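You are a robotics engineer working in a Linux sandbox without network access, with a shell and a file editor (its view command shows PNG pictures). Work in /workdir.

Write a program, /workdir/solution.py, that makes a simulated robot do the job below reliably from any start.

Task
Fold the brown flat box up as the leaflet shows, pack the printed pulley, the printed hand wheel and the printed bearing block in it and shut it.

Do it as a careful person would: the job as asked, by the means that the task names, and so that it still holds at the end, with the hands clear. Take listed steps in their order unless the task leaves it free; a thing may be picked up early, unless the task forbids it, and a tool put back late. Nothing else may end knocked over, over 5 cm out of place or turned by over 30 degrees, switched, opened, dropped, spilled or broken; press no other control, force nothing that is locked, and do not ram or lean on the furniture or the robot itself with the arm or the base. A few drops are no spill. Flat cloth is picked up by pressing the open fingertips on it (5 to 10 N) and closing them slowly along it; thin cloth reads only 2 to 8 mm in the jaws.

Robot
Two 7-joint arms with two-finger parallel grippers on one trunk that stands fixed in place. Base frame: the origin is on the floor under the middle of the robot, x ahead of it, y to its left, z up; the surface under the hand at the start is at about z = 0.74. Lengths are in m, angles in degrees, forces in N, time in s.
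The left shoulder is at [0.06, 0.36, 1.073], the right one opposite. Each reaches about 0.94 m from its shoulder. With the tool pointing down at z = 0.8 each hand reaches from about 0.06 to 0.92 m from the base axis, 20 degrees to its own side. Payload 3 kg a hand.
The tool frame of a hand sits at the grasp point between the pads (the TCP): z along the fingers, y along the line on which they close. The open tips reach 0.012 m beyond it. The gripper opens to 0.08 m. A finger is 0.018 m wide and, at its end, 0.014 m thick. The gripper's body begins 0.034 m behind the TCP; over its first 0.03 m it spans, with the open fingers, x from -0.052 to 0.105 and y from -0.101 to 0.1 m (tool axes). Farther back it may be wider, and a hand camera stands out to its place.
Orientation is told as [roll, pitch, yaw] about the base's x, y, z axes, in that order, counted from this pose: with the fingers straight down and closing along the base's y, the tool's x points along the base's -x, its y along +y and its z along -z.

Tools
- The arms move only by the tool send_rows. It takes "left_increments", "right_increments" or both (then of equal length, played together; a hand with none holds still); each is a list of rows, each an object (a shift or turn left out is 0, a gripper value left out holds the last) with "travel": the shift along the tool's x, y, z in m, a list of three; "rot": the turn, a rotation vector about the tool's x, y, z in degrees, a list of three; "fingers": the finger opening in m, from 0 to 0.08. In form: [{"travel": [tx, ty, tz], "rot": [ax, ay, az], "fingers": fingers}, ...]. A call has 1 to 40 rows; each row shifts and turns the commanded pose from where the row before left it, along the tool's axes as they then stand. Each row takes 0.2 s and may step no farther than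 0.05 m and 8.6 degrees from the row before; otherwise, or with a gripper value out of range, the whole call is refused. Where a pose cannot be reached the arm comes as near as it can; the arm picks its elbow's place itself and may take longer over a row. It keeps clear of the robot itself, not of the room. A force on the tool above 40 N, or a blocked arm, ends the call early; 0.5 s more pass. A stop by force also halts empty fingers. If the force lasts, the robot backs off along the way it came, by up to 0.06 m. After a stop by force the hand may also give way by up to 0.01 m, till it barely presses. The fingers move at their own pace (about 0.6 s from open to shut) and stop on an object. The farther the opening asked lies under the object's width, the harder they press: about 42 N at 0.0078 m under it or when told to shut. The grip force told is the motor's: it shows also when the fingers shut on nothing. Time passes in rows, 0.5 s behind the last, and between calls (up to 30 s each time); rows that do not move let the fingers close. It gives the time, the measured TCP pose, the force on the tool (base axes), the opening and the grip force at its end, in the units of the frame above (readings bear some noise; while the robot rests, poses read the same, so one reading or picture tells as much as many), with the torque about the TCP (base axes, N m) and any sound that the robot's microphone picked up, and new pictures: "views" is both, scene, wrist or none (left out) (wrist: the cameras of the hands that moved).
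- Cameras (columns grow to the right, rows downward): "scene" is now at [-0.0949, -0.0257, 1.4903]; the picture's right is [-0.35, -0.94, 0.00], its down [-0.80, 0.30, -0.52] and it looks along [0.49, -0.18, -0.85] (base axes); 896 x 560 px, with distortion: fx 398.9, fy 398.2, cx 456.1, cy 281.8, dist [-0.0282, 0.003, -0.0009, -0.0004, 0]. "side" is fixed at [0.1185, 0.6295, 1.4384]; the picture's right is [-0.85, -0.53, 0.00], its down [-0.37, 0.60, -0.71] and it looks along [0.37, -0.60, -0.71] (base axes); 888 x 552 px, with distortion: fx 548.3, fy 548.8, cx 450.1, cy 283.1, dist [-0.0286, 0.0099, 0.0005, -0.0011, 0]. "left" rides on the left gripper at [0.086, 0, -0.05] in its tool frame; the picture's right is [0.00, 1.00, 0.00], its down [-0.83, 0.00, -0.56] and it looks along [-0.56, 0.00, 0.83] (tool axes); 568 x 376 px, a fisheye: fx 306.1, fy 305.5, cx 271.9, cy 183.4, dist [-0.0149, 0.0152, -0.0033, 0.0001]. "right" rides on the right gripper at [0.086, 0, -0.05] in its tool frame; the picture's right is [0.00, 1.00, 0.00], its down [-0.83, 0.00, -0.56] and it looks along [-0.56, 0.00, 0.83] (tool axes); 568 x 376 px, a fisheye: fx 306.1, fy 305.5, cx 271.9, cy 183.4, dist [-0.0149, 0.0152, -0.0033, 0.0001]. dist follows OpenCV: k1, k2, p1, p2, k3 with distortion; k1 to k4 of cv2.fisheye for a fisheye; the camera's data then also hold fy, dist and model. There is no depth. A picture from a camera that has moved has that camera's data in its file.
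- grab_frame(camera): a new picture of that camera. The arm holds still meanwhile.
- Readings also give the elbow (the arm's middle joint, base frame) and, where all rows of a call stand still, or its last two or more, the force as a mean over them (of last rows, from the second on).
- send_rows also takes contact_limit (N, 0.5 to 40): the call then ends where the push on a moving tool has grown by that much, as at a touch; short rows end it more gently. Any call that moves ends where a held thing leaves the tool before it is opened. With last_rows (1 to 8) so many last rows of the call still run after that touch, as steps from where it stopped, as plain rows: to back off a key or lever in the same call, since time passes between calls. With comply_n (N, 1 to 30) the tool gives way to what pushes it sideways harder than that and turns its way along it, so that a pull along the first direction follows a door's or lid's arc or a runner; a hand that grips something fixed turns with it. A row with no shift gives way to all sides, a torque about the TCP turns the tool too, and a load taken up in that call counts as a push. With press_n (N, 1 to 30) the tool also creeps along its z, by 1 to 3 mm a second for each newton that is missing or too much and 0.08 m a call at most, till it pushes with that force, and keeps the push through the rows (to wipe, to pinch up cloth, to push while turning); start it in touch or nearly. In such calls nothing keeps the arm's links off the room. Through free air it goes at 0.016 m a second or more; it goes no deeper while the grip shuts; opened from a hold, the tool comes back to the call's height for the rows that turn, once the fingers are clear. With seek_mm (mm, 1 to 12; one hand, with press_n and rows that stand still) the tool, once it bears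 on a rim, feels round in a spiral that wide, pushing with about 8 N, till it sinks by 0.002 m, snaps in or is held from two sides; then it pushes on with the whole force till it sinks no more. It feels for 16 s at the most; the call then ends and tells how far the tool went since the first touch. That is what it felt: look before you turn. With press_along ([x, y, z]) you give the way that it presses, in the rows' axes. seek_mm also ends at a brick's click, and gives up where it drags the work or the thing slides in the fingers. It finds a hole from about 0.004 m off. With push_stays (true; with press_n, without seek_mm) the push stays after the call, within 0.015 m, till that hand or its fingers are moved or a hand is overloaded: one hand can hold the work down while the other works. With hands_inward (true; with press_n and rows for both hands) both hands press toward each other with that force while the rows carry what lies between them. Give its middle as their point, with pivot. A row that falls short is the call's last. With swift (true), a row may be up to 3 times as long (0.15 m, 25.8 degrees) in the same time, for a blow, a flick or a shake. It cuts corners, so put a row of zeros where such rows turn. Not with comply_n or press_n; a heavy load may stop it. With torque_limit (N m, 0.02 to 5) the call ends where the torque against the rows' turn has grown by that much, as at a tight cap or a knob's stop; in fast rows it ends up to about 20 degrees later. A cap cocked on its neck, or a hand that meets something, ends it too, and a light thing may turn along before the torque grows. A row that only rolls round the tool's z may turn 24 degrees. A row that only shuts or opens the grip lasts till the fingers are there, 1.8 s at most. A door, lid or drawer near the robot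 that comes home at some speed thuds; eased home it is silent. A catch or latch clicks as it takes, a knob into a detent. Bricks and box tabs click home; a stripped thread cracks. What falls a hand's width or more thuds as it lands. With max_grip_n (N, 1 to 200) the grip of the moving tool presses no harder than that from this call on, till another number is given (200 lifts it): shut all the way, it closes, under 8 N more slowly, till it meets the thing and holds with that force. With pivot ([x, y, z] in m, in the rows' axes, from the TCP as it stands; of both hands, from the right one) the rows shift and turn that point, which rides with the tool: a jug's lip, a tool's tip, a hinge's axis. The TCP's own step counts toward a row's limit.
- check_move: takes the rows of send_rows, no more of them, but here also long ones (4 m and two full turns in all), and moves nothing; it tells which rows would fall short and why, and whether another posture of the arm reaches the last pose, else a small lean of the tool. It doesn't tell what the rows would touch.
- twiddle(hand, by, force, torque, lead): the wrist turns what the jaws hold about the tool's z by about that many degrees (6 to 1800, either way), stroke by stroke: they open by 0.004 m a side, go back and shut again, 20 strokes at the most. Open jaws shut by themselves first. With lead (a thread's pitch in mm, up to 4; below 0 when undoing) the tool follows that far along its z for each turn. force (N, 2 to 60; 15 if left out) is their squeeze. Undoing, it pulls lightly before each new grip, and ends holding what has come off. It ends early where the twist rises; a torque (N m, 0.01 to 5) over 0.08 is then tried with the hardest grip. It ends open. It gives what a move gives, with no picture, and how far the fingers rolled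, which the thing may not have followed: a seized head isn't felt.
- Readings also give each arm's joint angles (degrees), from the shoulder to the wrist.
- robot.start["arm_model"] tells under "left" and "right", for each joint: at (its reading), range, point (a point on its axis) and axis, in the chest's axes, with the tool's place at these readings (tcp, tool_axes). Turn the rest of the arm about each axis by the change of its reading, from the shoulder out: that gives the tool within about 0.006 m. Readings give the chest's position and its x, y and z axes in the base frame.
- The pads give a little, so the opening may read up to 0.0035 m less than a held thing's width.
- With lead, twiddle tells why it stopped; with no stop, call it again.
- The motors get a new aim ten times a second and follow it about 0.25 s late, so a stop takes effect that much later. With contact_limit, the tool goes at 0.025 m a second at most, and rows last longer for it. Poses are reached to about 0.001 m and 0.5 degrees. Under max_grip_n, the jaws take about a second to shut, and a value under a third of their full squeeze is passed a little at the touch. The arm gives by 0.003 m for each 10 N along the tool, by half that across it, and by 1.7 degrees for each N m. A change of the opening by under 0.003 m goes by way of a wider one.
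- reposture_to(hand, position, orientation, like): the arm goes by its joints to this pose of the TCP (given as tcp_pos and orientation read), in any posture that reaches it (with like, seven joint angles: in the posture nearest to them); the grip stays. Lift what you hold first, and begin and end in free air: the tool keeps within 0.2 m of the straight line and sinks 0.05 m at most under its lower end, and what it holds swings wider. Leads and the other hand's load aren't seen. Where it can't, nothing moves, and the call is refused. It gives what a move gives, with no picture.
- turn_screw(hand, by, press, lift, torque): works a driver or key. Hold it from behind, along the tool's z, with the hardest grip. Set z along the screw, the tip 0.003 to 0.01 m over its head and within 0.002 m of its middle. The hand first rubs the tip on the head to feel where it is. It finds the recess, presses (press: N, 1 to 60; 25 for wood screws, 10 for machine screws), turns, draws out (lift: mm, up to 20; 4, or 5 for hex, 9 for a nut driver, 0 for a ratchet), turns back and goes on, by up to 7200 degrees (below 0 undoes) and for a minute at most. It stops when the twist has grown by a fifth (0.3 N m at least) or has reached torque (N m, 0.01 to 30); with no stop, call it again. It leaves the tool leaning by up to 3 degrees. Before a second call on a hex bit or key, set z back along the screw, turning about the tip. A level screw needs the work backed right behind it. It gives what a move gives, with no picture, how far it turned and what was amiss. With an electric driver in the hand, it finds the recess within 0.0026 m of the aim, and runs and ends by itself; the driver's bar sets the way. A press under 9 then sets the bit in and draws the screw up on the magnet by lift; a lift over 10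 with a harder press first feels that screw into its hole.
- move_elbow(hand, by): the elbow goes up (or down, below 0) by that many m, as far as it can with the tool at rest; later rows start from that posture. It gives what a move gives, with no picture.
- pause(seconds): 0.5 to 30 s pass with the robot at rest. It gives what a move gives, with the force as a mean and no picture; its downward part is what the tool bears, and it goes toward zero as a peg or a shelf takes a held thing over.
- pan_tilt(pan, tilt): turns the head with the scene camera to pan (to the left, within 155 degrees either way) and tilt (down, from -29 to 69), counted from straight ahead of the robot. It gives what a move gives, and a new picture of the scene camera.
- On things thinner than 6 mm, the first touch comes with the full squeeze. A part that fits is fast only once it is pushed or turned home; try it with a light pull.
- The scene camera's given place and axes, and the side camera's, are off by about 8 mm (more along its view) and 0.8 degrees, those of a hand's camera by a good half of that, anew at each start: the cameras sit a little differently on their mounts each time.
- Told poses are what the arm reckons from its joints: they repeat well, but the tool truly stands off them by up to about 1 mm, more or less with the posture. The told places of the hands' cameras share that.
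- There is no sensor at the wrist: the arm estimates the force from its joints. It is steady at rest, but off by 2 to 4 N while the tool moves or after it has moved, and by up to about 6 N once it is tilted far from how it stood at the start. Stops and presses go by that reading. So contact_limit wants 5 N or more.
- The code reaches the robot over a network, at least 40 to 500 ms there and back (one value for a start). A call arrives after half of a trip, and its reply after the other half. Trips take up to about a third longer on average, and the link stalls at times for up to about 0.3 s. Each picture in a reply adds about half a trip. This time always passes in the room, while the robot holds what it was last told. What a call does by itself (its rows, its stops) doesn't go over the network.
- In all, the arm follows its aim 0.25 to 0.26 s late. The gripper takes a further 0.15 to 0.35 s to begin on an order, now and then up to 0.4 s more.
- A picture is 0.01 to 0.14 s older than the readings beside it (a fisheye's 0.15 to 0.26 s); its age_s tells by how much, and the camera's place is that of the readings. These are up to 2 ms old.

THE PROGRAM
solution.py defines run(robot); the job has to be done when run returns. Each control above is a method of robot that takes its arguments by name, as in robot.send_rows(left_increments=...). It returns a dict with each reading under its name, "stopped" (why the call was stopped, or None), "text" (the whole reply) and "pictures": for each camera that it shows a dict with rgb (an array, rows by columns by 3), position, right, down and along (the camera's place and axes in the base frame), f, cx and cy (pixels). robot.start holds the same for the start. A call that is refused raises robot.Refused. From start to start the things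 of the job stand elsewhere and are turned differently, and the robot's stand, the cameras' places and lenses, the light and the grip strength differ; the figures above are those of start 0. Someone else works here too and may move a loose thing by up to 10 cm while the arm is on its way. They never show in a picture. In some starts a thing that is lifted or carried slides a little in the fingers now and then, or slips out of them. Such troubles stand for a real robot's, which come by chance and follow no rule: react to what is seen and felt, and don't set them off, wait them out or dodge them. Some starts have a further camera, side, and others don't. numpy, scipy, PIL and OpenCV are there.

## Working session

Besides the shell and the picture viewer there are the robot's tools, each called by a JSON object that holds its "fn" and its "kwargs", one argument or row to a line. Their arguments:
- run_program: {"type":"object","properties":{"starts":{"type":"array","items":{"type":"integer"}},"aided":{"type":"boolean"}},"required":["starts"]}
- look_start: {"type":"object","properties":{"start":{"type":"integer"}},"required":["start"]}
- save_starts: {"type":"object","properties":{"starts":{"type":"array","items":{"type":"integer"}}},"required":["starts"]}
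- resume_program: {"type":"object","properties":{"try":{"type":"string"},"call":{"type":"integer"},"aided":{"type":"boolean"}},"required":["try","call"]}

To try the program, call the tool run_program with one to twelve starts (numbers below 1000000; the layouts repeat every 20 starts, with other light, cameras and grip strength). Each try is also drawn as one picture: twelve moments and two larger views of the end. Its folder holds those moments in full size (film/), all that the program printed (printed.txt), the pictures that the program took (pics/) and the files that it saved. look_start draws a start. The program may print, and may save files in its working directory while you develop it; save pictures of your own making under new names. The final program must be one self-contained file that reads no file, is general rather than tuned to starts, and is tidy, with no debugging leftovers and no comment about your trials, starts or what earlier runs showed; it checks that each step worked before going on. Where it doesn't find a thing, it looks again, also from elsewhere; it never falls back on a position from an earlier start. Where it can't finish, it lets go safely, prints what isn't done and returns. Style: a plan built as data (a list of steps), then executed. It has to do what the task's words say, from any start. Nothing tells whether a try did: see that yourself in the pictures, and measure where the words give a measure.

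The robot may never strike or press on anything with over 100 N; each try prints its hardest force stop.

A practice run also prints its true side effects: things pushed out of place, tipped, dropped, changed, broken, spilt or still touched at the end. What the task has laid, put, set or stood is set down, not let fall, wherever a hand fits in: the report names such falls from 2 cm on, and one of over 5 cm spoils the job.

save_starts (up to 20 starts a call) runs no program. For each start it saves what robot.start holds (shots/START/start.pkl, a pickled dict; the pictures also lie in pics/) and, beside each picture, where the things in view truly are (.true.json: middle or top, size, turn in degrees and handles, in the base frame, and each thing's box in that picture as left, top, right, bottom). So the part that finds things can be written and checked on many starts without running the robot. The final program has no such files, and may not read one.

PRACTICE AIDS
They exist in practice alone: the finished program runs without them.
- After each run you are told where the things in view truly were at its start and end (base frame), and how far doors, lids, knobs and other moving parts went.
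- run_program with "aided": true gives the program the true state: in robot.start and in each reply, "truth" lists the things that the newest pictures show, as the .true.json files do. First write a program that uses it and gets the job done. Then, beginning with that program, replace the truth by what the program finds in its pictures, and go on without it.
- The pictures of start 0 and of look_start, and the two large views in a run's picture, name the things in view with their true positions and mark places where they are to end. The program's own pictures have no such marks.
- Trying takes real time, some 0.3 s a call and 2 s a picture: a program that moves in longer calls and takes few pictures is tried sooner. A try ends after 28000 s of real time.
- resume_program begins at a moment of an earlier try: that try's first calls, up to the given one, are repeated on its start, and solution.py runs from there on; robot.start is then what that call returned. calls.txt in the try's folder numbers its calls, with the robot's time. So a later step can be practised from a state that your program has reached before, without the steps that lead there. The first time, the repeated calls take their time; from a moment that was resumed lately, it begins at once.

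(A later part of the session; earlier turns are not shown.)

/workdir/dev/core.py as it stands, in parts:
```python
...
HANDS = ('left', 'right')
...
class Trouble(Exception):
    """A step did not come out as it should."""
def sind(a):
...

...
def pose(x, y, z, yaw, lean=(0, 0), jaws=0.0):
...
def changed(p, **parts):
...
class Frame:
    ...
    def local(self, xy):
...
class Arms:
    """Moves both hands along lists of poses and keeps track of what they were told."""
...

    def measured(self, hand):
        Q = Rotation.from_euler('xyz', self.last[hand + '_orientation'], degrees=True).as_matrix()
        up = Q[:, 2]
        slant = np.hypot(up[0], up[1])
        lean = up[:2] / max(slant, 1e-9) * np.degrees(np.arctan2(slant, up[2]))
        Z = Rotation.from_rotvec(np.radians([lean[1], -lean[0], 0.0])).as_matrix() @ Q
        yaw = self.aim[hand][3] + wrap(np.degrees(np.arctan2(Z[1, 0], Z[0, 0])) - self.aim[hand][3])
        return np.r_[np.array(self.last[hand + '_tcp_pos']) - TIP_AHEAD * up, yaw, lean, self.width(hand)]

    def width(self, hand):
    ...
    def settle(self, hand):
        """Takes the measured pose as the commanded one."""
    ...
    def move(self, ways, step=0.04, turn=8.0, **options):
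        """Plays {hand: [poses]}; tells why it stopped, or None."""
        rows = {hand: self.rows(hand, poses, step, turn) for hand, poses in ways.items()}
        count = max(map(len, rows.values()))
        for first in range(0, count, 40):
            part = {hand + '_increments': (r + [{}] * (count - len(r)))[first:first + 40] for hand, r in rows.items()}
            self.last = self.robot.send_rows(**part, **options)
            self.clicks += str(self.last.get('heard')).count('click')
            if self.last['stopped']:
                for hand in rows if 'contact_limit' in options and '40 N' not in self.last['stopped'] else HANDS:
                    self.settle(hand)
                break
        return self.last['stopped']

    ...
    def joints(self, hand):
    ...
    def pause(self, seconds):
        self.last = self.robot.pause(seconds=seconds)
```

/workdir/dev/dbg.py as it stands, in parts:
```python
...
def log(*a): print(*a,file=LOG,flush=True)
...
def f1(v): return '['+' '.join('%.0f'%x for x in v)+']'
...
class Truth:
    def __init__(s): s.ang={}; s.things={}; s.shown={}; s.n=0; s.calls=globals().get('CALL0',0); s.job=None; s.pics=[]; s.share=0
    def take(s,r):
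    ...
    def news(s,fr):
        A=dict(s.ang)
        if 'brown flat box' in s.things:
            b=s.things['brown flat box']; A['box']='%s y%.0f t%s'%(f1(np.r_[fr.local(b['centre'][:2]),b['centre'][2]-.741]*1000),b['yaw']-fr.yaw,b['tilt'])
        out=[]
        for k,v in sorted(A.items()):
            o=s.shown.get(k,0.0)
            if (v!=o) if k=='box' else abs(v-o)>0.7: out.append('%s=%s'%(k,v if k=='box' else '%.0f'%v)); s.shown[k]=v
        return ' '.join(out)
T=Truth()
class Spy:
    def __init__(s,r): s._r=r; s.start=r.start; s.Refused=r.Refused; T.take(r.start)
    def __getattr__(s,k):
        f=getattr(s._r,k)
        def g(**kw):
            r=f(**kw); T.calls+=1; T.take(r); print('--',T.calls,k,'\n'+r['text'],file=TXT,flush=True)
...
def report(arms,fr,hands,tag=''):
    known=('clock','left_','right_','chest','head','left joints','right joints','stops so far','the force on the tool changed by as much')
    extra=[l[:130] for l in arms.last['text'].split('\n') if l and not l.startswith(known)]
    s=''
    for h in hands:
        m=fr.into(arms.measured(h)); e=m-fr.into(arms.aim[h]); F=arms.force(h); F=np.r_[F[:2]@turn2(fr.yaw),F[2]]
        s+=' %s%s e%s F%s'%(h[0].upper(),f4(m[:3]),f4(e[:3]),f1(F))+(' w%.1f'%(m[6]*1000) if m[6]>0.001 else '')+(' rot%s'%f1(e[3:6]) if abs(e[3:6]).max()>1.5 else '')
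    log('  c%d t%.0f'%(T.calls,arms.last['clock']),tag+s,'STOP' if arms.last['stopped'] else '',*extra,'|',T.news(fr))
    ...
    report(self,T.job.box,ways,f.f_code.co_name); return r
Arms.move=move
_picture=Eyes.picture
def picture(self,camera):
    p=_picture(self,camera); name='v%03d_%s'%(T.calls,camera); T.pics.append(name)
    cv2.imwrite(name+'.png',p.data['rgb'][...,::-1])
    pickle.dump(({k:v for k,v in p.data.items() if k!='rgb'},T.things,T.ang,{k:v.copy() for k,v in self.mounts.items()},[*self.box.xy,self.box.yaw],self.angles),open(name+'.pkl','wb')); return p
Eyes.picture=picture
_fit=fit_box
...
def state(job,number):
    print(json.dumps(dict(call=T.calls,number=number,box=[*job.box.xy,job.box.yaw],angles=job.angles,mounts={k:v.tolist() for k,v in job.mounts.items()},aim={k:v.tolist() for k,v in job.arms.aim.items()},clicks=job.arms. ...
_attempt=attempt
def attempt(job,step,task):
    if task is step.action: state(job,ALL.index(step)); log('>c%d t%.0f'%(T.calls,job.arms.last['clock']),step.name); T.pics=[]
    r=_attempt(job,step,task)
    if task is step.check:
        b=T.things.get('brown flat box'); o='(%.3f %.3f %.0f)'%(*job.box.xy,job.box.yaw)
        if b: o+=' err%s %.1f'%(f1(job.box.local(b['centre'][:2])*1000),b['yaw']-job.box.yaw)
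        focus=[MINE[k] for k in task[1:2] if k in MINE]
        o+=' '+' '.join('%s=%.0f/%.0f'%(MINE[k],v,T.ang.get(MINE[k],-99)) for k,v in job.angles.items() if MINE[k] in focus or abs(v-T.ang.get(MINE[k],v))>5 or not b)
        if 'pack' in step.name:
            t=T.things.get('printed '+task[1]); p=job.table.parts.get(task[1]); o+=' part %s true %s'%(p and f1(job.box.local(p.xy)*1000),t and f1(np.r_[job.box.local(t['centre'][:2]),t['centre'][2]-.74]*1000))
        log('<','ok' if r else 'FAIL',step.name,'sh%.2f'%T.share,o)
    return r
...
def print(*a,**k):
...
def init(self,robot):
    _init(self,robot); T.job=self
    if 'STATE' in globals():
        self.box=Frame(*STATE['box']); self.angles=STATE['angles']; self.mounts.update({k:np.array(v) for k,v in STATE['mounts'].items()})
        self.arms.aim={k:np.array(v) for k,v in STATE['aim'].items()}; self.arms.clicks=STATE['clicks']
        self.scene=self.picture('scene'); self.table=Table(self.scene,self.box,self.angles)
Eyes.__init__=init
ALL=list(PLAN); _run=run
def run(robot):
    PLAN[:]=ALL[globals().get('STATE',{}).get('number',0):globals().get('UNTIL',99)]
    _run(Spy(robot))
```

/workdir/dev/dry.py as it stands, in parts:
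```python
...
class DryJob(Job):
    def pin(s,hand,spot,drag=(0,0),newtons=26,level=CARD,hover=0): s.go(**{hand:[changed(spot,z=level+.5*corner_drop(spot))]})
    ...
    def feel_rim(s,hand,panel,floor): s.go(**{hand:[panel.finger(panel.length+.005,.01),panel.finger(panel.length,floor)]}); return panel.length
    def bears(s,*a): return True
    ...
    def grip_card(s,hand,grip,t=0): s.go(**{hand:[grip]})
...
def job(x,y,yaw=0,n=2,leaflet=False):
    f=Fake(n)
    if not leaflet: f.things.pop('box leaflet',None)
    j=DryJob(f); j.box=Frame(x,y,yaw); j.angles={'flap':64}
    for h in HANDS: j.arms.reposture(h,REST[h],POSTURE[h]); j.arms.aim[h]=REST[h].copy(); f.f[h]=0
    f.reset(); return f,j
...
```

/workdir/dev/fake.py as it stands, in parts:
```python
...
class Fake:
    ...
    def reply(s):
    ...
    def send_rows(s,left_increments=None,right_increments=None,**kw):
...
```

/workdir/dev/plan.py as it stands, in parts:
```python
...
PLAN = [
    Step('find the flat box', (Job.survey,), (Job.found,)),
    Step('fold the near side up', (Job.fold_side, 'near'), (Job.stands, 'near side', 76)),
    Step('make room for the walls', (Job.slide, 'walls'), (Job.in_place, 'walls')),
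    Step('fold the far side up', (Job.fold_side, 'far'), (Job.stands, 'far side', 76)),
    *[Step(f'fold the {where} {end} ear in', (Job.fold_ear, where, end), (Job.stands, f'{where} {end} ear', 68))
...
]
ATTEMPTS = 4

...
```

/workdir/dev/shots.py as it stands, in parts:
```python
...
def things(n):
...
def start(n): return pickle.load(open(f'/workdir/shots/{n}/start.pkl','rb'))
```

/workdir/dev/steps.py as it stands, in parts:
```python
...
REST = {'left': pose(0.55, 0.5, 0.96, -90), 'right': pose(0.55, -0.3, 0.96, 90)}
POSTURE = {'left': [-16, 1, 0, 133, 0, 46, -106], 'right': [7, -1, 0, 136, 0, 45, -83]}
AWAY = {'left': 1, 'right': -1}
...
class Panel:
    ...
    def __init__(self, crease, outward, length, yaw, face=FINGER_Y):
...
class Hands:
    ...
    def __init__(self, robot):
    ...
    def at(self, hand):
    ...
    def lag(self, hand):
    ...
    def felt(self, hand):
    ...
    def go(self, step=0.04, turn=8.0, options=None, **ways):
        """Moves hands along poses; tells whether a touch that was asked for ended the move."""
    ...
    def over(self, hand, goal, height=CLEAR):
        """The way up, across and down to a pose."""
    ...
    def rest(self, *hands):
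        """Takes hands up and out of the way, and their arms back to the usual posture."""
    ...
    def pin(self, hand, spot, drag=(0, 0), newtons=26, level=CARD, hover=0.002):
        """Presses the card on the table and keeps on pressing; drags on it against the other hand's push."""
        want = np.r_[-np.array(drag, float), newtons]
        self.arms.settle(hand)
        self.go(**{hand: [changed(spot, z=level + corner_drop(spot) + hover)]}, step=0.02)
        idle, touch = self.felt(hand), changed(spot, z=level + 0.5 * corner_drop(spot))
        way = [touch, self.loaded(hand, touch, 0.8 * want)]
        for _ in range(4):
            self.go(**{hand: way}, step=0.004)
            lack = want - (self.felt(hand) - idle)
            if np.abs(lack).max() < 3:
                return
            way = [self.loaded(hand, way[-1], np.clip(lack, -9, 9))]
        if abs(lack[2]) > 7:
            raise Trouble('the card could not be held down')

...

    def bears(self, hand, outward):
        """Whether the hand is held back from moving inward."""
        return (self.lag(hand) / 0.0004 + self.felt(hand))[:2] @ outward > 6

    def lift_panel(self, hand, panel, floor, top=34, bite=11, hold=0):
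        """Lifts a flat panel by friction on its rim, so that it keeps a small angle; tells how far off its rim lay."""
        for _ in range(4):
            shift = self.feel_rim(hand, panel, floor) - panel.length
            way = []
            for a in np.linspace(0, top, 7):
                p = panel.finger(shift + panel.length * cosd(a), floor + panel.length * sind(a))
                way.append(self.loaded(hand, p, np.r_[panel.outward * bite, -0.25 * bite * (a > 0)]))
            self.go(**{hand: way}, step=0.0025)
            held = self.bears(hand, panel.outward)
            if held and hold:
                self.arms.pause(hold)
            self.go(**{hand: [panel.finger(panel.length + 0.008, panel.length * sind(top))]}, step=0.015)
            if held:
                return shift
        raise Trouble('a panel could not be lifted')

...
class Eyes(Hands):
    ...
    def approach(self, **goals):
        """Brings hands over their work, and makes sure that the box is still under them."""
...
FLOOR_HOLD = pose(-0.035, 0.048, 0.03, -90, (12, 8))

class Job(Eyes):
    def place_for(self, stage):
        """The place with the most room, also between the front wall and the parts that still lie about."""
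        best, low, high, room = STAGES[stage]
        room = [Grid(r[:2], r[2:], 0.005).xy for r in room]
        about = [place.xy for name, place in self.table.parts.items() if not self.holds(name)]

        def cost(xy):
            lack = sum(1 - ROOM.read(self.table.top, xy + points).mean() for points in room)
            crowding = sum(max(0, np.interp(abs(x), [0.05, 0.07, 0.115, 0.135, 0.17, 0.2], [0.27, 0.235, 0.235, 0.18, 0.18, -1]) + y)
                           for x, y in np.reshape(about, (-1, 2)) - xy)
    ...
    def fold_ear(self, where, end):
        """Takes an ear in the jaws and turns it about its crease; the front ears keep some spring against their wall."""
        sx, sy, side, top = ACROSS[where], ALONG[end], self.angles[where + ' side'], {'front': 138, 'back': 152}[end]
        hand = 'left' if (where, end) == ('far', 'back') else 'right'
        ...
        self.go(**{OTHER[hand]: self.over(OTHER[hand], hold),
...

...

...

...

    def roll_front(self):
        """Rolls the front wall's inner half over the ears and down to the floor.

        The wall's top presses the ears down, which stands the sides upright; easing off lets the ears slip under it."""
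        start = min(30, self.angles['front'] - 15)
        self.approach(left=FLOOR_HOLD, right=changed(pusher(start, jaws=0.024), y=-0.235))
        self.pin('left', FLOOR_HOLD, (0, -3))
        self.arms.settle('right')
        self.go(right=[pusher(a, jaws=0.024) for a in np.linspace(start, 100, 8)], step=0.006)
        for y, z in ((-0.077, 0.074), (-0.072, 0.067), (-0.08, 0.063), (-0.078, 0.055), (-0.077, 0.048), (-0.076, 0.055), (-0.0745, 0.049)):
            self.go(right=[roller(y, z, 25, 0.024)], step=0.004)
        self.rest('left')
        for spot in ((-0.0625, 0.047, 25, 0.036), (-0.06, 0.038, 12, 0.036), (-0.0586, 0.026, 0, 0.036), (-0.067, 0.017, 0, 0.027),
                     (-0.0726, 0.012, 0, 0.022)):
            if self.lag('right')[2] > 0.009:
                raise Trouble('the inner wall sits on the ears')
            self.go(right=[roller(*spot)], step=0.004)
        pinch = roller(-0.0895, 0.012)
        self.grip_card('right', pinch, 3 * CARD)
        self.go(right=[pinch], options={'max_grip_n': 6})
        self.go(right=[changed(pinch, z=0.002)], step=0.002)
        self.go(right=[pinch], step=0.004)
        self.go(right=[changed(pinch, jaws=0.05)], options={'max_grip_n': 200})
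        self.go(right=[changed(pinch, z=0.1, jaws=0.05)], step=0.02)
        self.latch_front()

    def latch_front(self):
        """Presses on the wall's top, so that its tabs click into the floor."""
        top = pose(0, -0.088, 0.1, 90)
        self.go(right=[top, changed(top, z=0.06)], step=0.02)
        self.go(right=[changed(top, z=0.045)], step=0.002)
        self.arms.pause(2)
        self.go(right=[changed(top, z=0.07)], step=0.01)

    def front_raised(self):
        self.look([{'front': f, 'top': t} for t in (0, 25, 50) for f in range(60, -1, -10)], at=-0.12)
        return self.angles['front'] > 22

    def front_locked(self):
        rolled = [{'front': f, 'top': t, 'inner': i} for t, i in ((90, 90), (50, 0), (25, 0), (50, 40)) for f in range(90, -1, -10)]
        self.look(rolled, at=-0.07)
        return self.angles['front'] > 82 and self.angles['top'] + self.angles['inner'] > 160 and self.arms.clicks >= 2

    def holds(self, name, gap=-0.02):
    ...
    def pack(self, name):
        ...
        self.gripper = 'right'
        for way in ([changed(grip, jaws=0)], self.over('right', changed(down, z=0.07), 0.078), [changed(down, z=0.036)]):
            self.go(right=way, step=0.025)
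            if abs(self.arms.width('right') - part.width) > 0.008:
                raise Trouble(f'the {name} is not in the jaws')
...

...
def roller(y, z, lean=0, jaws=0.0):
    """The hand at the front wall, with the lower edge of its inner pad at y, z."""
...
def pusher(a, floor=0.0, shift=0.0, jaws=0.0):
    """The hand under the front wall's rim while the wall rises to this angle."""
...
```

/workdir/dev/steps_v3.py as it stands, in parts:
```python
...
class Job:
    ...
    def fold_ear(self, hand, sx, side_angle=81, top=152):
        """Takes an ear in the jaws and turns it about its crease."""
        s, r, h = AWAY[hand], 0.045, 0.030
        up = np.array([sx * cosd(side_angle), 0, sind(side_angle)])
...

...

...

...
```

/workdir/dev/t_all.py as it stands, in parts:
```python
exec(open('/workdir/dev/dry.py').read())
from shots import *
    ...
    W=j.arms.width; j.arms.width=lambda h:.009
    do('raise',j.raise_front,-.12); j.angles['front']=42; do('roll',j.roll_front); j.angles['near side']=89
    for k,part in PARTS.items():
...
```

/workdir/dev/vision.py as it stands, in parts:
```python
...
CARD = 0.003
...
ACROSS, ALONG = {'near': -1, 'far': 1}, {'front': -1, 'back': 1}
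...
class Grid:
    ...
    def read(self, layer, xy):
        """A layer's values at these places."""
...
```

```bash
cd /workdir && cat > dev/build.sh <<'E'
#!/bin/bash
# build.sh final | build.sh dev [UNTIL [RUN:CALL ...]] : dev = with logging; RUN:CALL = moments that may be resumed (RUN like 049_start22)
cd /workdir
if [ "$1" = final ]; then cat dev/core.py dev/vision.py dev/steps.py dev/plan.py > solution.py; python3 -m py_compile solution.py; exit; fi
shift
python3 - "$@" > /tmp/head.py <<'P'
import sys,json,glob,os,re
print()
if sys.argv[1:] and sys.argv[1]: print('UNTIL=%s'%sys.argv[1])
if os.environ.get('TRIES'): print('ATTEMPTS=%s'%os.environ['TRIES'])
S=[]
for a in sys.argv[2:]:
    run,call=a.split(':'); call=int(call); d=glob.glob('runs/%s*'%run)[0]
    st=[j for j in map(json.loads,open(d+'/state.jsonl')) if j['call']<=call][-1]
    m=re.search(r'^-- %d \w+ \n(.*?)(?=^-- |\Z)'%call,open(d+'/text.txt').read(),re.S|re.M); c=m and re.search(r'clock: ([\d.]+)',m.group(1))
    k=call
    while not c:
        k-=1; c=re.search(r'^-- %d \w+ \nclock: ([\d.]+)'%k,open(d+'/text.txt').read(),re.M)
    S.append((float(c.group(1)),call,st))
print('STATES=%r'%S)
P
cat dev/core.py dev/vision.py dev/steps.py dev/plan.py /tmp/head.py dev/dbg.py $EXTRA > solution.py; python3 -m py_compile solution.py
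E
python3 - <<'P'
s=open('/workdir/dev/dbg.py').read()
s=s.replace("s.calls=globals().get('CALL0',0)","s.calls=0")
s=s.replace("""    def __init__(s,r): s._r=r; s.start=r.start; s.Refused=r.Refused; T.take(r.start)""",
"""    def __init__(s,r):
        global STATE
        s._r=r; s.start=r.start; s.Refused=r.Refused; T.take(r.start)
        if r.start['clock']>1: _,T.calls,STATE=min(STATES,key=lambda x:abs(x[0]-r.start['clock'])); log('resumed',T.calls,r.start['clock'])""")
s=s.replace("""        self.arms.aim={k:np.array(v) for k,v in STATE['aim'].items()}; self.arms.clicks=STATE['clicks']
""","""        self.arms.clicks=STATE['clicks']
        if STATE['call']!=T.calls: return
        self.arms.aim={k:np.array(v) for k,v in STATE['aim'].items()}
""")
s=s.replace("""    PLAN[:]=ALL[globals().get('STATE',{}).get('number',0):globals().get('UNTIL',99)]
    _run(Spy(robot))""","""    robot=Spy(robot); PLAN[:]=ALL[globals().get('STATE',{}).get('number',0):globals().get('UNTIL',99)]
    _run(robot)""")
s=s.replace("log('>c%d t%.0f'%(T.calls,job.arms.last['clock']),step.name)","log('>c%d t%.0f'%(T.calls,job.arms.last['clock']),step.name,'J1',f1([job.arms.joints(h)[0] for h in HANDS]))")
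s=s.replace("""        out=[]
        for k,v in sorted(A.items()):
            o=s.shown.get(k,0.0)
            if (v!=o) if k=='box' else abs(v-o)>0.7: out.append('%s=%s'%(k,v if k=='box' else '%.0f'%v)); s.shown[k]=v""","""        if s.part in s.things: t=s.things[s.part]; A['part']='%s t%s'%(f1(np.r_[fr.local(t['centre'][:2]),t['centre'][2]-.74]*1000),t['tilt'])
        out=[]
        for k,v in sorted(A.items()):
            o=s.shown.get(k,0.0)
            if (v!=o) if isinstance(v,str) else abs(v-o)>0.7: out.append('%s=%s'%(k,v if isinstance(v,str) else '%.0f'%v)); s.shown[k]=v""")
s=s.replace("s.job=None;","s.job=None; s.part=None;")
s=s.replace("    r=_attempt(job,step,task)\n","    T.part='printed '+task[1] if 'pack' in step.name else None\n    r=_attempt(job,step,task)\n")
s=s.replace("(' w%.1f'%(m[6]*1000) if m[6]>0.001 else '')","(' w%.1f'%(m[6]*1000) if m[6]>0.001 else '')+('/%.0f'%arms.last[h+'_grasp_force'] if m[6]>.001 and arms.last[h+'_grasp_force']>4 else '')")
s=s.replace("'the force on the tool changed by as much')","'the force on the tool changed by as much')")
open('/workdir/dev/dbg.py','w').write(s)
P
cat > /tmp/x.py <<'P'

def run(robot):
    job=Job(Spy(robot)); A=job.arms; A.aim['right'][6]=0; A.aim['right'][3]=job.box.yaw; A.settle('right'); A.aim['left'][6]=0
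    pinch=job.at('right'); log(pinch)
    for z in (.002,0,-.002,-.004):
        job.go(right=[changed(pinch,z=z)],step=.002); A.pause(2); report(A,job.box,['right'],'hold')
    job.go(right=[pinch],step=.004)
    job.go(right=[changed(pinch, jaws=0.05)], options={'max_grip_n': 200})
    job.go(right=[changed(pinch, z=0.1, jaws=0.05)], step=0.02)
P
EXTRA=/tmp/x.py dev/build.sh dev "" 049_start31:244
```

```text
(no output)
```

{"fn": "resume_program", "kwargs": {
  "try": "049_start31",
  "call": 244,
  "aided": true
}}

```text
start 31: the program ran to its end; ended at 473 s after 11 calls; force stops 0; side effects: none; picture: runs/051_start31/film.png
truly, at the start (base frame, m): brown flat box middle [0.504, 0.071, 0.741], turned 24.0 degrees; printed pulley middle [0.504, -0.215, 0.75], turned 12.0 degrees; brown flat box inside top [0.504, 0.073, 0.743], turned 24.0 degrees; printed hand wheel middle [0.642, -0.23, 0.75], turned -98.0 degrees; printed bearing block middle [0.632, -0.155, 0.75], turned 180.0 degrees; brown flat box right back ear middle [0.561, 0.223, 0.741], turned to 0.0 degrees (shut 90.0, open 0.0); brown flat box right side middle [0.607, 0.116, 0.741], turned to -0.0 degrees (shut 90.0, open 0.0); brown flat box inner wall middle [0.574, -0.089, 0.741], turned to 0.0 degrees (shut 90.0, open 0.0); brown flat box left front ear middle [0.449, -0.081, 0.741], turned to -0.0 degrees (shut 90.0, open 0.0); brown flat box back wall middle [0.458, 0.179, 0.741], turned to -0.0 degrees (shut 90.0, open 0.0); brown flat box wall top middle [0.563, -0.063, 0.741], turned to -0.0 degrees (shut 90.0, open 0.0); brown flat box right lid wing middle [0.505, 0.325, 0.741], turned to 0.0 degrees (shut 90.0, open 0.0); brown flat box right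 front ear middle [0.654, 0.008, 0.741], turned to -0.0 degrees (shut 90.0, open 0.0); cloth tray middle [0.6, -0.46, 0.76], turned -90.0 degrees; brown flat box front wall middle [0.551, -0.036, 0.741], turned to -0.0 degrees (shut 90.0, open 0.0); brown flat box lid middle [0.413, 0.281, 0.741], turned to -0.0 degrees (shut 90.0, open 0.0)
truly, at the end (base frame, m): brown flat box middle [0.444, 0.12, 0.742], turned 6.0 degrees; printed pulley middle [0.504, -0.215, 0.75], turned 12.0 degrees; brown flat box inside top [0.444, 0.121, 0.743], turned 6.0 degrees; printed hand wheel middle [0.642, -0.23, 0.75], turned -98.0 degrees; printed bearing block middle [0.632, -0.155, 0.75], turned 180.0 degrees; brown flat box wall top middle [0.452, 0.032, 0.793], turned to 79.7 degrees (shut 90.0, open 0.0); brown flat box inner wall middle [0.452, 0.035, 0.769], turned to 99.4 degrees (shut 90.0, open 0.0); brown flat box front wall middle [0.453, 0.028, 0.767], turned to 89.5 degrees (shut 90.0, open 0.0); brown flat box right front ear middle [0.51, 0.037, 0.768], turned to 89.6 degrees (shut 90.0, open 0.0); brown flat box left front ear middle [0.395, 0.026, 0.768], turned to 89.6 degrees (shut 90.0, open 0.0); brown flat box right side middle [0.53, 0.128, 0.767], turned to 88.8 degrees (shut 90.0, open 0.0); brown flat box left side middle [0.357, 0.111, 0.767], turned to 88.8 degrees (shut 90.0, open 0.0); brown flat box right back ear middle [0.493, 0.214, 0.768], turned to 87.6 degrees (shut 90.0, open 0.0); brown flat box left back ear middle [0.377, 0.203, 0.768], turned to 88.1 degrees (shut 90.0, open 0.0); brown flat box back wall middle [0.432, 0.236, 0.742], turned to -0.2 degrees (shut 90.0, open 0.0); brown flat box right lid wing middle [0.523, 0.361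, 0.742], turned to 0.2 degrees (shut 90.0, open 0.0)
truly, parts that move: brown flat box right back ear turns from 90 (shut) to 0 (open) degrees: 0 at the start, -8 to 150.8 on the way, 87.6 at the end; brown flat box right side turns from 90 (shut) to 0 (open) degrees: -0 at the start, -0 to 138.5 on the way, 88.8 at the end; brown flat box inner wall turns from 90 (shut) to 0 (open) degrees: 0 at the start, -0.6 to 121.1 on the way, 99.4 at the end; brown flat box left front ear turns from 90 (shut) to 0 (open) degrees: -0 at the start, -9.4 to 138 on the way, 89.6 at the end; brown flat box back wall turns from 90 (shut) to 0 (open) degrees: -0 at the start, -0.7 to 0.3 on the way, -0.2 at the end; brown flat box wall top turns from 90 (shut) to 0 (open) degrees: -0 at the start, -0.9 to 81.1 on the way, 79.7 at the end; brown flat box right lid wing turns from 90 (shut) to 0 (open) degrees: 0 at the start, 0 to 0.2 on the way, 0.2 at the end; brown flat box right front ear turns from 90 (shut) to 0 (open) degrees: -0 at the start, -8 to 138.4 on the way, 89.6 at the end
```

```bash
cd /workdir; cat runs/051*/log.txt | cut -c1-200
```

```text
resumed 244 455.0
[ 0.00063092 -0.08980137  0.01130004 -0.17498327 -0.10030499 -0.09969403
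  0.        ]
  c245 t457 run R[1.3 -89.2 9.9] e[0.6 0.6 7.9] F[-6 -3 17] w9.2/6  | Lbe=88 Lfe=90 Ls=88 Rbe=88 Rfe=90 Rs=88 box=[1 -1 1] y-1 t0 fw=90 in=119 top=61
  c246 t459 hold R[1.5 -89.1 9.8] e[0.8 0.7 7.8] F[-2 -3 15] w9.2/6  | box=[2 -1 1] y-1 t0 in=118 top=62
  c247 t460 run R[1.6 -89.0 9.7] e[1.0 0.8 9.7] F[-4 -5 20] w9.2/6  | in=117 top=63
  c248 t462 hold R[1.7 -89.0 9.6] e[1.1 0.8 9.6] F[-4 -4 21] w9.2/6  | box=[2 0 1] y-1 t0 in=116 top=64
  c249 t463 run R[1.9 -88.9 8.9] e[1.3 0.9 10.9] F[-5 -6 24] w9.6/6  | in=112 top=68
  c250 t466 hold R[2.0 -88.8 8.7] e[1.4 1.0 10.7] F[-4 -6 24] w9.6/7  | in=109 top=71
  c251 t467 run R[2.2 -88.4 8.4] e[1.6 1.4 12.4] F[-5 -6 26] w10.0/8  | in=104 top=76
  c252 t469 hold R[2.7 -88.5 7.8] e[2.0 1.3 11.8] F[-5 -6 26] w9.6/7  heard: click, click | Ls=89 Rs=89 fw=90 in=99 top=80
  c253 t471 run R[1.0 -89.0 12.2] e[0.4 0.8 0.9] F[0 0 1] w9.6/6  | box=[1 0 4] y0 t0
  c254 t472 run R[1.0 -89.0 12.2] e[0.4 0.8 0.9] F[-1 0 -0] w49.2  | box=[1 -1 1] y0 t0 top=80
  c255 t473 run R[0.7 -89.5 99.8] e[0.1 0.3 -0.2] F[1 1 0] w49.2  | 
```

```bash
cd /workdir && dev/show.sh 049_start22 | tail -8; W=150 dev/show.sh -v 049_start22 186 268 | grep -v "pin\|view\|rest" | head -80
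```

```text
! raise the front wall: a panel could not be lifted
>c190 FAIL raise the front wall 0.78 (0.438 0.122 5) err[0 -2] 0.1
>c230 ok raise the front wall 0.78 (0.437 0.123 5) err[0 -2] -0.2
! roll the front wall over and lock it: the jaws did not close on the card as they should
>c270 FAIL roll the front wall over and lock it 0.84 (0.437 0.119 6) err[-0 -2] -0.6
! roll the front wall over and lock it:  row 2 (right hand):  at 40 N (the readings are from after the stop); the commanded pose is now the measured o
>c301 FAIL roll the front wall over and lock it 0.76 (0.436 0.127 6) err[0 -2] -0.6 Lbe=92/87 top=92/57 in=90/37
! Not done: roll the front wall over and lock it; pack the pulley; pack the hand wheel; pack the bearing block
< ok fold the far back ear in sh0.77 (0.440 0.120 4) err[-0 -1] -0.2 Rbe=90/88
>c190 raise the front wall
c191 raise_front L[-36.9 47.8 30.2] e[-1.9 -0.2 0.2] F[1 1 -2] R[0.6 -198.2 60.5] e[0.6 1.9 0.5] F[1 -1 -2]  | box=[-0 -1 1] y-0 t0
c196 feel_floor R[0.7 -197.8 7.0] e[0.7 2.3 1.0] F[-2 0 -0]  | 
c197 feel_floor R[0.3 -199.9 3.6] e[0.3 0.2 2.1] F[-1 2 4]  | in=0
c198 feel_floor R[-0.4 -200.4 8.6] e[-0.4 -0.3 0.6] F[-2 -1 -2]  | 
c199 feel_rim R[0.1 -218.0 2.5] e[0.1 -0.9 -0.5] F[-0 0 -0]  | 
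c200 feel_rim R[-0.2 -216.7 1.6] e[-0.2 0.4 0.1] F[-1 1 0]  | 
c201 feel_rim R[-0.0 -212.9 2.0] e[-0.0 -0.8 0.5] F[-0 -3 1]  | 
c202 feel_rim R[-0.0 -212.6 2.0] e[-0.0 -2.5 0.5] F[0 -6 1]  | 
c203 lift_panel R[0.9 -196.1 54.5] e[-0.1 -0.2 0.8] F[-0 -1 -0]  | box=[-0 -0 0] y-0 t0
c204 lift_panel R[0.0 -220.0 50.2] e[0.0 0.1 -0.0] F[-2 0 -0]  | 
c205 feel_rim R[-0.5 -217.2 3.0] e[-0.5 -0.1 -0.0] F[-0 -0 -2]  | 
c206 feel_rim R[0.5 -216.9 2.0] e[0.5 0.2 0.5] F[-1 -0 -1]  | 
c207 feel_rim R[0.2 -212.6 2.2] e[0.2 -0.5 0.7] F[1 -2 -2]  | fw=1
c208 feel_rim R[0.2 -212.4 2.2] e[0.2 -2.3 0.7] F[0 -5 -1]  | 
c209 lift_panel R[0.9 -195.6 53.8] e[-0.1 0.1 0.1] F[-1 -0 -0]  | box=[1 -0 0] y-0 t0 fw=2 top=-1
c210 lift_panel R[0.1 -220.1 50.8] e[0.1 0.0 0.6] F[0 -1 -0]  | 
c211 feel_rim R[-0.0 -216.9 3.7] e[-0.0 0.2 0.7] F[0 1 1]  | 
c212 feel_rim R[0.1 -217.4 1.1] e[0.1 -0.3 -0.4] F[1 0 0]  | 
c213 feel_rim R[0.7 -212.2 1.6] e[0.7 -0.1 0.1] F[0 -1 -0]  | 
c214 feel_rim R[0.5 -211.8 1.6] e[0.5 -1.7 0.1] F[2 -5 1]  | 
c215 lift_panel R[1.1 -196.0 53.4] e[0.1 -0.9 -0.3] F[-0 -2 -1]  | box=[1 -0 0] y1 t0 fw=22 in=8 top=9
c216 lift_panel R[0.1 -220.2 49.9] e[0.1 -0.1 -0.3] F[-2 -1 -1]  | fw=4 in=-0 top=-0
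c217 feel_rim R[0.5 -217.6 2.8] e[0.5 -0.5 -0.2] F[-1 -1 -1]  | 
c218 feel_rim R[-0.1 -216.8 1.5] e[-0.1 0.3 -0.0] F[-0 -0 -2]  | 
c219 feel_rim R[-0.2 -212.1 1.0] e[-0.2 0.0 -0.5] F[-0 -0 1]  | 
c220 feel_rim R[-0.4 -211.6 1.1] e[-0.4 -1.5 -0.4] F[1 -5 1]  | 
c221 lift_panel R[0.6 -195.0 53.0] e[-0.5 -0.2 -0.7] F[1 -4 -1]  | fw=24 in=7 top=8
c222 lift_panel R[-0.7 -219.4 49.9] e[-0.7 0.7 -0.3] F[-0 0 -2]  | fw=5 in=0 top=-0
! raise the front wall: a panel could not be lifted
c223 let_go L[-36.8 49.1 124.6] e[-2.8 0.1 -9.8] F[1 3 -1] R[-0.7 -218.6 179.6] e[0.1 0.8 -0.3] F[-1 0 -0]  | box=[-2 -0 0] y1 t0
< FAIL raise the front wall sh0.78 (0.438 0.122 5) err[0 -2] 0.1 
>c230 raise the front wall
c231 raise_front L[-35.2 48.4 30.0] e[-0.2 0.4 -0.0] F[0 1 -0] R[0.2 -199.5 59.6] e[0.2 0.6 -0.4] F[2 -1 -0]  | box=[0 -2 0] y0 t0
c236 feel_floor R[0.5 -199.9 5.7] e[0.5 0.2 -0.3] F[-1 -0 -0]  | fw=2 in=-1 top=-1
c237 feel_floor R[0.2 -200.2 3.5] e[0.2 -0.1 2.0] F[-2 -1 4]  | fw=1
c238 feel_floor R[0.0 -199.9 8.2] e[0.0 0.2 0.2] F[-1 -0 -2]  | fw=4
c239 feel_rim R[-0.2 -217.2 2.9] e[-0.2 -0.1 0.0] F[0 -0 -0]  | fw=5
c240 feel_rim R[0.0 -217.1 0.9] e[0.0 0.0 -0.5] F[-1 -0 1]  | 
c241 feel_rim R[0.1 -212.9 1.4] e[0.1 -0.8 0.0] F[-1 -0 -1]  | 
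c242 feel_rim R[0.1 -212.5 1.2] e[0.1 -2.4 -0.2] F[-2 -4 -1]  | 
c243 lift_panel R[1.1 -196.5 53.1] e[0.1 -0.7 -0.5] F[-1 -2 -1]  | box=[1 -1 0] y0 t0 fw=25 in=7 top=8
c244 lift_panel R[-0.2 -220.4 50.3] e[-0.2 -0.3 0.1] F[-2 -0 -1]  | fw=6 in=0 top=-0
c245 feel_rim R[0.1 -217.6 2.1] e[0.1 -0.5 -0.8] F[-0 -1 0]  | 
c246 feel_rim R[-0.0 -217.7 2.4] e[-0.0 -0.6 1.0] F[-0 -1 0]  | 
c247 feel_rim R[0.4 -212.5 2.2] e[0.4 -0.4 0.8] F[-1 1 -1]  | 
c248 feel_rim R[0.3 -211.6 2.1] e[0.3 -1.5 0.7] F[1 -3 -1]  | 
c249 feel_rim R[0.2 -210.9 1.4] e[0.2 -2.8 0.0] F[0 -6 -0]  | 
c250 lift_panel R[1.2 -195.0 53.8] e[0.2 -0.8 0.2] F[-1 -2 -4]  | fw=27 in=6 top=7
c251 lift_panel R[0.3 -220.5 50.3] e[0.3 -0.4 0.1] F[-1 1 -0]  | fw=8 in=0 top=0
c252 feel_rim R[-0.3 -217.3 3.8] e[-0.3 -0.2 0.9] F[-0 0 -0]  | 
c253 feel_rim R[0.8 -217.7 0.8] e[0.8 -0.6 -0.6] F[0 1 0]  | 
c254 feel_rim R[0.6 -212.1 0.5] e[0.6 -0.0 -0.9] F[1 0 0]  | 
c255 feel_rim R[0.6 -211.7 0.8] e[0.6 -1.6 -0.6] F[1 -2 1]  | 
c256 lift_panel R[1.5 -196.3 52.8] e[0.5 -1.3 -0.8] F[-0 -3 -0]  | fw=26 in=6 top=7
c258 lift_panel R[0.4 -220.5 49.6] e[0.4 -0.4 -0.6] F[-0 0 -0]  | fw=9 in=0 top=0
c259 raise_front R[-0.0 -217.5 2.6] e[-0.0 -0.4 -0.3] F[-1 -0 -1]  | 
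c260 raise_front R[0.2 -213.1 0.9] e[0.2 -3.4 -0.5] F[-1 -8 -1]  | 
c261 raise_front R[0.3 -104.6 84.9] e[0.3 -0.7 -0.1] F[-0 -1 1]  | Lfe=89 Ls=81 Rfe=89 Rs=80 fw=87 in=5 top=6
c263 raise_front R[0.7 -217.6 69.1] e[0.7 -0.5 -0.9] F[-1 0 1]  | Lfe=81 Rfe=81 fw=47 in=1 top=1
```

```bash
cd /workdir && python3 - <<'P'
s=open('dev/steps.py').read()
def rep(a,b,n=1):
    global s
    assert s.count(a)==n,(a,s.count(a)); s=s.replace(a,b)
rep("POSTURE = {'left': [-16, 1, 0, 133, 0, 46, -106]","POSTURE = {'left': [-52, 1, 36, 133, 0, 46, -106]")
rep('''    def bears(self, hand, outward):
        """Whether the hand is held back from moving inward."""
        return (self.lag(hand) / 0.0004 + self.felt(hand))[:2] @ outward > 6
''','''    def bears(self, hand, panel):
        """Whether a panel holds the hand back from moving inward."""
        return (self.lag(hand) / 0.0004 + self.felt(hand))[:2] @ panel.outward > min(6, 0.32 / panel.length)
''')
rep('''        for _ in range(4):
            shift = self.feel_rim(hand, panel, floor) - panel.length
''','''        for lower in (0, 0.0002, 0.0003, 0.0003, 0.0004, 0.0004):
            shift = self.feel_rim(hand, panel, floor - lower) - panel.length
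''')
rep("floor + panel.length * sind(a))\n","floor - lower + panel.length * sind(a))\n")
rep("self.bears(hand, panel.outward)","self.bears(hand, panel)")
rep('''turns it about its crease; the front ears keep some spring against their wall."""
        sx, sy, side, top = ACROSS[where], ALONG[end], self.angles[where + ' side'], {'front': 138, 'back': 152}[end]''',
'''turns it about its crease."""
        sx, sy, side, top = ACROSS[where], ALONG[end], self.angles[where + ' side'], 152''')
a=s.index("    def roll_front(self):"); b=s.index("    def front_raised(self):")
s=s[:a]+'''    def roll_front(self):
        """Rolls the front wall's inner half over the ears and down to the floor, and presses its tabs into their slots."""
        if self.front_doubled():
            self.approach(right=roller(-0.0695, 0.08, 0, 0.04))
        else:
            self.curl_front()
            self.double_front()
        self.latch_front()

    def curl_front(self):
        """Folds the wall's top over. It presses the ears down, which stands the sides upright; easing off lets them slip under it."""
        start, hook = min(30, self.angles['front'] - 15), roller(-0.165, 0.068, 40, 0.05)
        self.approach(left=FLOOR_HOLD, right=hook if self.curled else changed(pusher(start, jaws=0.024), y=-0.235))
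        self.pin('left', FLOOR_HOLD, (0, -3))
        self.arms.settle('right')
        if self.curled:
            way = [(-0.058, 0.068, 40, 0.05), (-0.079, 0.062, 42, 0.024), (-0.079, 0.05, 40, 0.023), (-0.079, 0.056, 40, 0.023),
                   (-0.078, 0.049, 36, 0.023)]
        else:
            self.go(right=[pusher(a, jaws=0.024) for a in np.linspace(start, 100, 8)], step=0.006)
            way = [(y, z, 25, 0.024) for y, z in ((-0.077, 0.074), (-0.072, 0.067), (-0.082, 0.063), (-0.081, 0.055), (-0.079, 0.048),
                                                  (-0.077, 0.055), (-0.0745, 0.049))]
        self.curled = True
        for spot in way:
            self.go(right=[roller(*spot)], step=0.005)

    def double_front(self):
        """Wipes the inner wall down and pinches it to the outer one; the arm helps the jaws by pulling against the held lid."""
        hold = pose(0, 0.2, 0.03, -90, (15, 0))
        self.go(left=self.over('left', hold))
        self.pin('left', hold, (0, 3), 28)
        for spot in ((-0.0625, 0.047, 25, 0.036), (-0.06, 0.038, 12, 0.036), (-0.0586, 0.026, 0, 0.036), (-0.0635, 0.0135, 0, 0.031)):
            if self.lag('right')[2] > 0.009:
                raise Trouble('the inner wall sits on the ears')
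            self.go(right=[roller(*spot)], step=0.004)
        self.gripper = 'right'
        self.go(right=[roller(-0.071, 0.0145, 0, 0.023), roller(-0.078, 0.0145, 0, 0.016), roller(-0.0895, 0.0145)], step=0.002)
        for pull in (0.004, 0.008, 0.012, 0.015):
            if self.arms.width('right') > 0.0105:
                self.go(right=[roller(-0.0895 - pull, 0.015)], step=0.002)
                self.arms.pause(2)
        self.go(right=[roller(-0.0895, 0.0145)], step=0.004)
        self.rest('left')

    def latch_front(self):
        """With the doubled wall between the jaws, presses on it with the palm until the tabs click; then with the finger ends."""
        pinch, top, clicks = roller(-0.0895, 0.0145), pose(0, -0.088, 0.1, 90), self.arms.clicks
        if self.at('right')[2] > 0.03:
            self.go(right=[changed(pinch, jaws=0.04)], step=0.02)
        self.grip_card('right', pinch, 3 * CARD)
        self.go(right=[pinch], options={'max_grip_n': 6})
        for z in (0.002, -0.001, -0.003, -0.005, -0.006):
            if self.arms.clicks < clicks + 2 and self.felt('right')[2] < 29:
                self.go(right=[changed(pinch, z=z)], step=0.002)
                self.arms.pause(2)
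        self.go(right=[changed(pinch, z=0.007)], step=0.004)
        self.go(right=[changed(pinch, z=0.007, jaws=0.05)], options={'max_grip_n': 200})
        self.go(right=[changed(pinch, z=0.1, jaws=0.05), top, changed(top, z=0.06)], step=0.02)
        self.go(right=[changed(top, z=0.044)], step=0.002)
        self.arms.pause(3)
        self.go(right=[changed(top, z=0.07)], step=0.01)

'''+s[b:]
rep('''        return self.angles['front'] > 82 and self.angles['top'] + self.angles['inner'] > 160 and self.arms.clicks >= 2
''','''        return self.front_doubled() and self.arms.clicks >= 2

    def front_doubled(self):
        return self.angles['front'] > 82 and self.angles['top'] + self.angles.get('inner', 0) > 160
''')
rep('''class Job(Eyes):
''','''class Job(Eyes):
    curled = False

''')
rep('''        for way in ([changed(grip, jaws=0)], self.over('right', changed(down, z=0.07), 0.078), [changed(down, z=0.036)]):
            self.go(right=way, step=0.025)
''','''        carry = np.linspace(changed(grip, jaws=0), down, 10)
        carry[:, 2] = np.interp(np.abs(carry[:, :2]).max(axis=1), [0.16, 0.22], [0.078, 0.045])
        for way, step in (([changed(grip, jaws=0)], 0.01), ([changed(grip, z=0.025, jaws=0)], 0.004), (carry, 0.025), ([changed(down, z=0.036)], 0.02)):
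            self.go(right=way, step=step)
''')
open('dev/steps.py','w').write(s)
s=open('dev/core.py').read()
rep('''            self.last = self.robot.send_rows(**part, **options)
            self.clicks += str(self.last.get('heard')).count('click')
''','''            self.take(self.robot.send_rows(**part, **options))
''')
rep("        self.last = self.robot.pause(seconds=seconds)","        self.take(self.robot.pause(seconds=seconds))")
rep('''    def measured(self, hand):''','''    def take(self, reply):
        self.last = reply
        self.clicks += str(reply.get('heard')).count('click')

    def measured(self, hand):''')
open('dev/core.py','w').write(s)
s=open('dev/plan.py').read(); rep("ATTEMPTS = 4","ATTEMPTS = 5"); open('dev/plan.py','w').write(s)
s=open('dev/dbg.py').read()
rep("clicks=job.arms.clicks)","clicks=job.arms.clicks,curled=job.curled)")
rep("        self.arms.clicks=STATE['clicks']\n","        self.arms.clicks=STATE['clicks']; self.curled=STATE.get('curled',STATE['angles'].get('inner',0)>20)\n")
rep("Arms.move=move\n","""Arms.move=move
_pause=Arms.pause
def pause(self,seconds):
    _pause(self,seconds)
    if seconds>1: report(self,T.job.box,[],'pause')
Arms.pause=pause
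""")
open('dev/dbg.py','w').write(s)
s=open('dev/dry.py').read()
rep("j.angles={'flap':64}","j.angles={'flap':64,'top':0}")
open('dev/dry.py','w').write(s)
s=open('dev/t_all.py').read()
rep("j.angles['front']=42;","j.angles.update(front=42,top=0);")
open('dev/t_all.py','w').write(s)
P
python3 dev/t_all.py "[0,1,3,7,8,10,15,18]" "((-30,),(-5,))" | cut -c1-200; dev/build.sh dev 13 049_start25:264
```

```text
left [-30, 1, -22, 133, 0, 46, -106] [0.116 0.428 1.388]
right [-5, -1, 12, 136, 0, 45, -83] [ 0.136 -0.349  1.39 ]
0 [0.4  0.15] [ 0.42 -0.07] [ 0.47 -0.07] near: f17 | fwing: f4 | nwing: f15
1 [0.46 0.12] [ 0.47 -0.07] [ 0.47 -0.07] near: f16 | fwing: f3 | nwing: f17
3 [0.41 0.19] [ 0.43 -0.06] [ 0.42 -0.  ] near: f14 | roll: f18 | fwing: f3 | nwing: f15
7 [0.37 0.19] [ 0.39 -0.07] [ 0.47 -0.03] near: f9 | raise: f9 | roll: f8 | fwing: f5 | nwing: f14
8 [0.42 0.23] [ 0.43 -0.07] [ 0.47 -0.01] near: f16 | far: L12 | raise: f13 | roll: f12 | fwing: f4 L15 | nwing: f15
10 [0.44 0.19] [ 0.47 -0.07] [ 0.47 -0.02] near: f10 | fwing: f3 | nwing: f17
15 [0.5  0.21] [ 0.47 -0.07] [ 0.47 -0.01] near: f17 | fwing: f3 | nwing: f17
18 [0.46 0.17] [ 0.47 -0.06] [ 0.42 -0.  ] near: f11 | fwing: f3 | nwing: f16
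```

{"fn": "resume_program", "kwargs": {
  "try": "049_start25",
  "call": 264,
  "aided": true
}}

```text
start 25: the program ran to its end; ended at 560 s after 53 calls; force stops 0; side effects: none; picture: runs/052_start25/film.png
truly, at the start (base frame, m): brown flat box middle [0.555, 0.124, 0.741], turned 6.0 degrees; printed pulley middle [0.663, -0.203, 0.75], turned -30.0 degrees; brown flat box inside top [0.555, 0.126, 0.743], turned 6.0 degrees; printed hand wheel middle [0.558, -0.196, 0.75], turned 151.0 degrees; printed bearing block middle [0.431, -0.112, 0.75], turned -19.0 degrees; cloth tray middle [0.65, -0.46, 0.76], turned -90.0 degrees; brown flat box back wall middle [0.544, 0.241, 0.741], turned to -0.0 degrees (shut 90.0, open 0.0); brown flat box inner wall middle [0.572, -0.05, 0.741], turned to 0.0 degrees (shut 90.0, open 0.0); brown flat box right back ear middle [0.655, 0.251, 0.741], turned to 0.0 degrees (shut 90.0, open 0.0); brown flat box left back ear middle [0.432, 0.229, 0.741], turned to 0.0 degrees (shut 90.0, open 0.0); brown flat box right side middle [0.667, 0.135, 0.741], turned to 0.0 degrees (shut 90.0, open 0.0); brown flat box left side middle [0.443, 0.113, 0.741], turned to 0.0 degrees (shut 90.0, open 0.0); brown flat box wall top middle [0.569, -0.021, 0.741], turned to -0.0 degrees (shut 90.0, open 0.0); brown flat box lid middle [0.533, 0.352, 0.741], turned to 0.0 degrees (shut 90.0, open 0.0); brown flat box front wall middle [0.567, 0.007, 0.741], turned to -0.0 degrees (shut 90.0, open 0.0); brown flat box right lid wing middle [0.634, 0.366, 0.741], turned to 0.0 degrees (shut 90.0, open 0.0)
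truly, at the end (base frame, m): brown flat box middle [0.482, 0.135, 0.741], turned 6.0 degrees; printed pulley middle [0.439, 0.154, 0.753], turned -31.0 degrees; brown flat box inside top [0.482, 0.136, 0.743], turned 6.0 degrees; printed hand wheel middle [0.518, 0.164, 0.753], turned 151.0 degrees; printed bearing block middle [0.487, 0.103, 0.753], turned 6.0 degrees; brown flat box wall top middle [0.492, 0.047, 0.793], turned to 86.1 degrees (shut 90.0, open 0.0); brown flat box inner wall middle [0.492, 0.051, 0.768], turned to 93.0 degrees (shut 90.0, open 0.0); brown flat box front wall middle [0.492, 0.043, 0.767], turned to 89.4 degrees (shut 90.0, open 0.0); brown flat box right front ear middle [0.549, 0.053, 0.767], turned to 89.6 degrees (shut 90.0, open 0.0); brown flat box right side middle [0.569, 0.144, 0.767], turned to 89.1 degrees (shut 90.0, open 0.0); brown flat box left front ear middle [0.435, 0.041, 0.767], turned to 89.6 degrees (shut 90.0, open 0.0); brown flat box left side middle [0.396, 0.125, 0.767], turned to 89.1 degrees (shut 90.0, open 0.0); brown flat box right back ear middle [0.531, 0.231, 0.767], turned to 86.6 degrees (shut 90.0, open 0.0); brown flat box left back ear middle [0.414, 0.218, 0.767], turned to 86.7 degrees (shut 90.0, open 0.0); brown flat box back wall middle [0.469, 0.251, 0.742], turned to 0.0 degrees (shut 90.0, open 0.0); brown flat box lid flap middle [0.445, 0.469, 0.742], turned to 0.3 degrees (shut 90.0, open 0.0)
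truly, parts that move: brown flat box back wall turns from 90 (shut) to 0 (open) degrees: -0 at the start, -2.1 to 0.3 on the way, 0 at the end; brown flat box inner wall turns from 90 (shut) to 0 (open) degrees: 0 at the start, -0.5 to 109.3 on the way, 93 at the end; brown flat box right back ear turns from 90 (shut) to 0 (open) degrees: 0 at the start, -4.2 to 149.7 on the way, 86.6 at the end; brown flat box left back ear turns from 90 (shut) to 0 (open) degrees: 0 at the start, -14.6 to 149.9 on the way, 86.7 at the end; brown flat box right side turns from 90 (shut) to 0 (open) degrees: 0 at the start, 0 to 136.6 on the way, 89.1 at the end; brown flat box left side turns from 90 (shut) to 0 (open) degrees: 0 at the start, 0 to 141.7 on the way, 89.1 at the end; brown flat box wall top turns from 90 (shut) to 0 (open) degrees: -0 at the start, -0.8 to 86.1 on the way, 86.1 at the end; brown flat box lid turns from 90 (shut) to 0 (open) degrees: 0 at the start, -0.3 to 1.6 on the way, -0.1 at the end
The box is folded, packed and shut.
```

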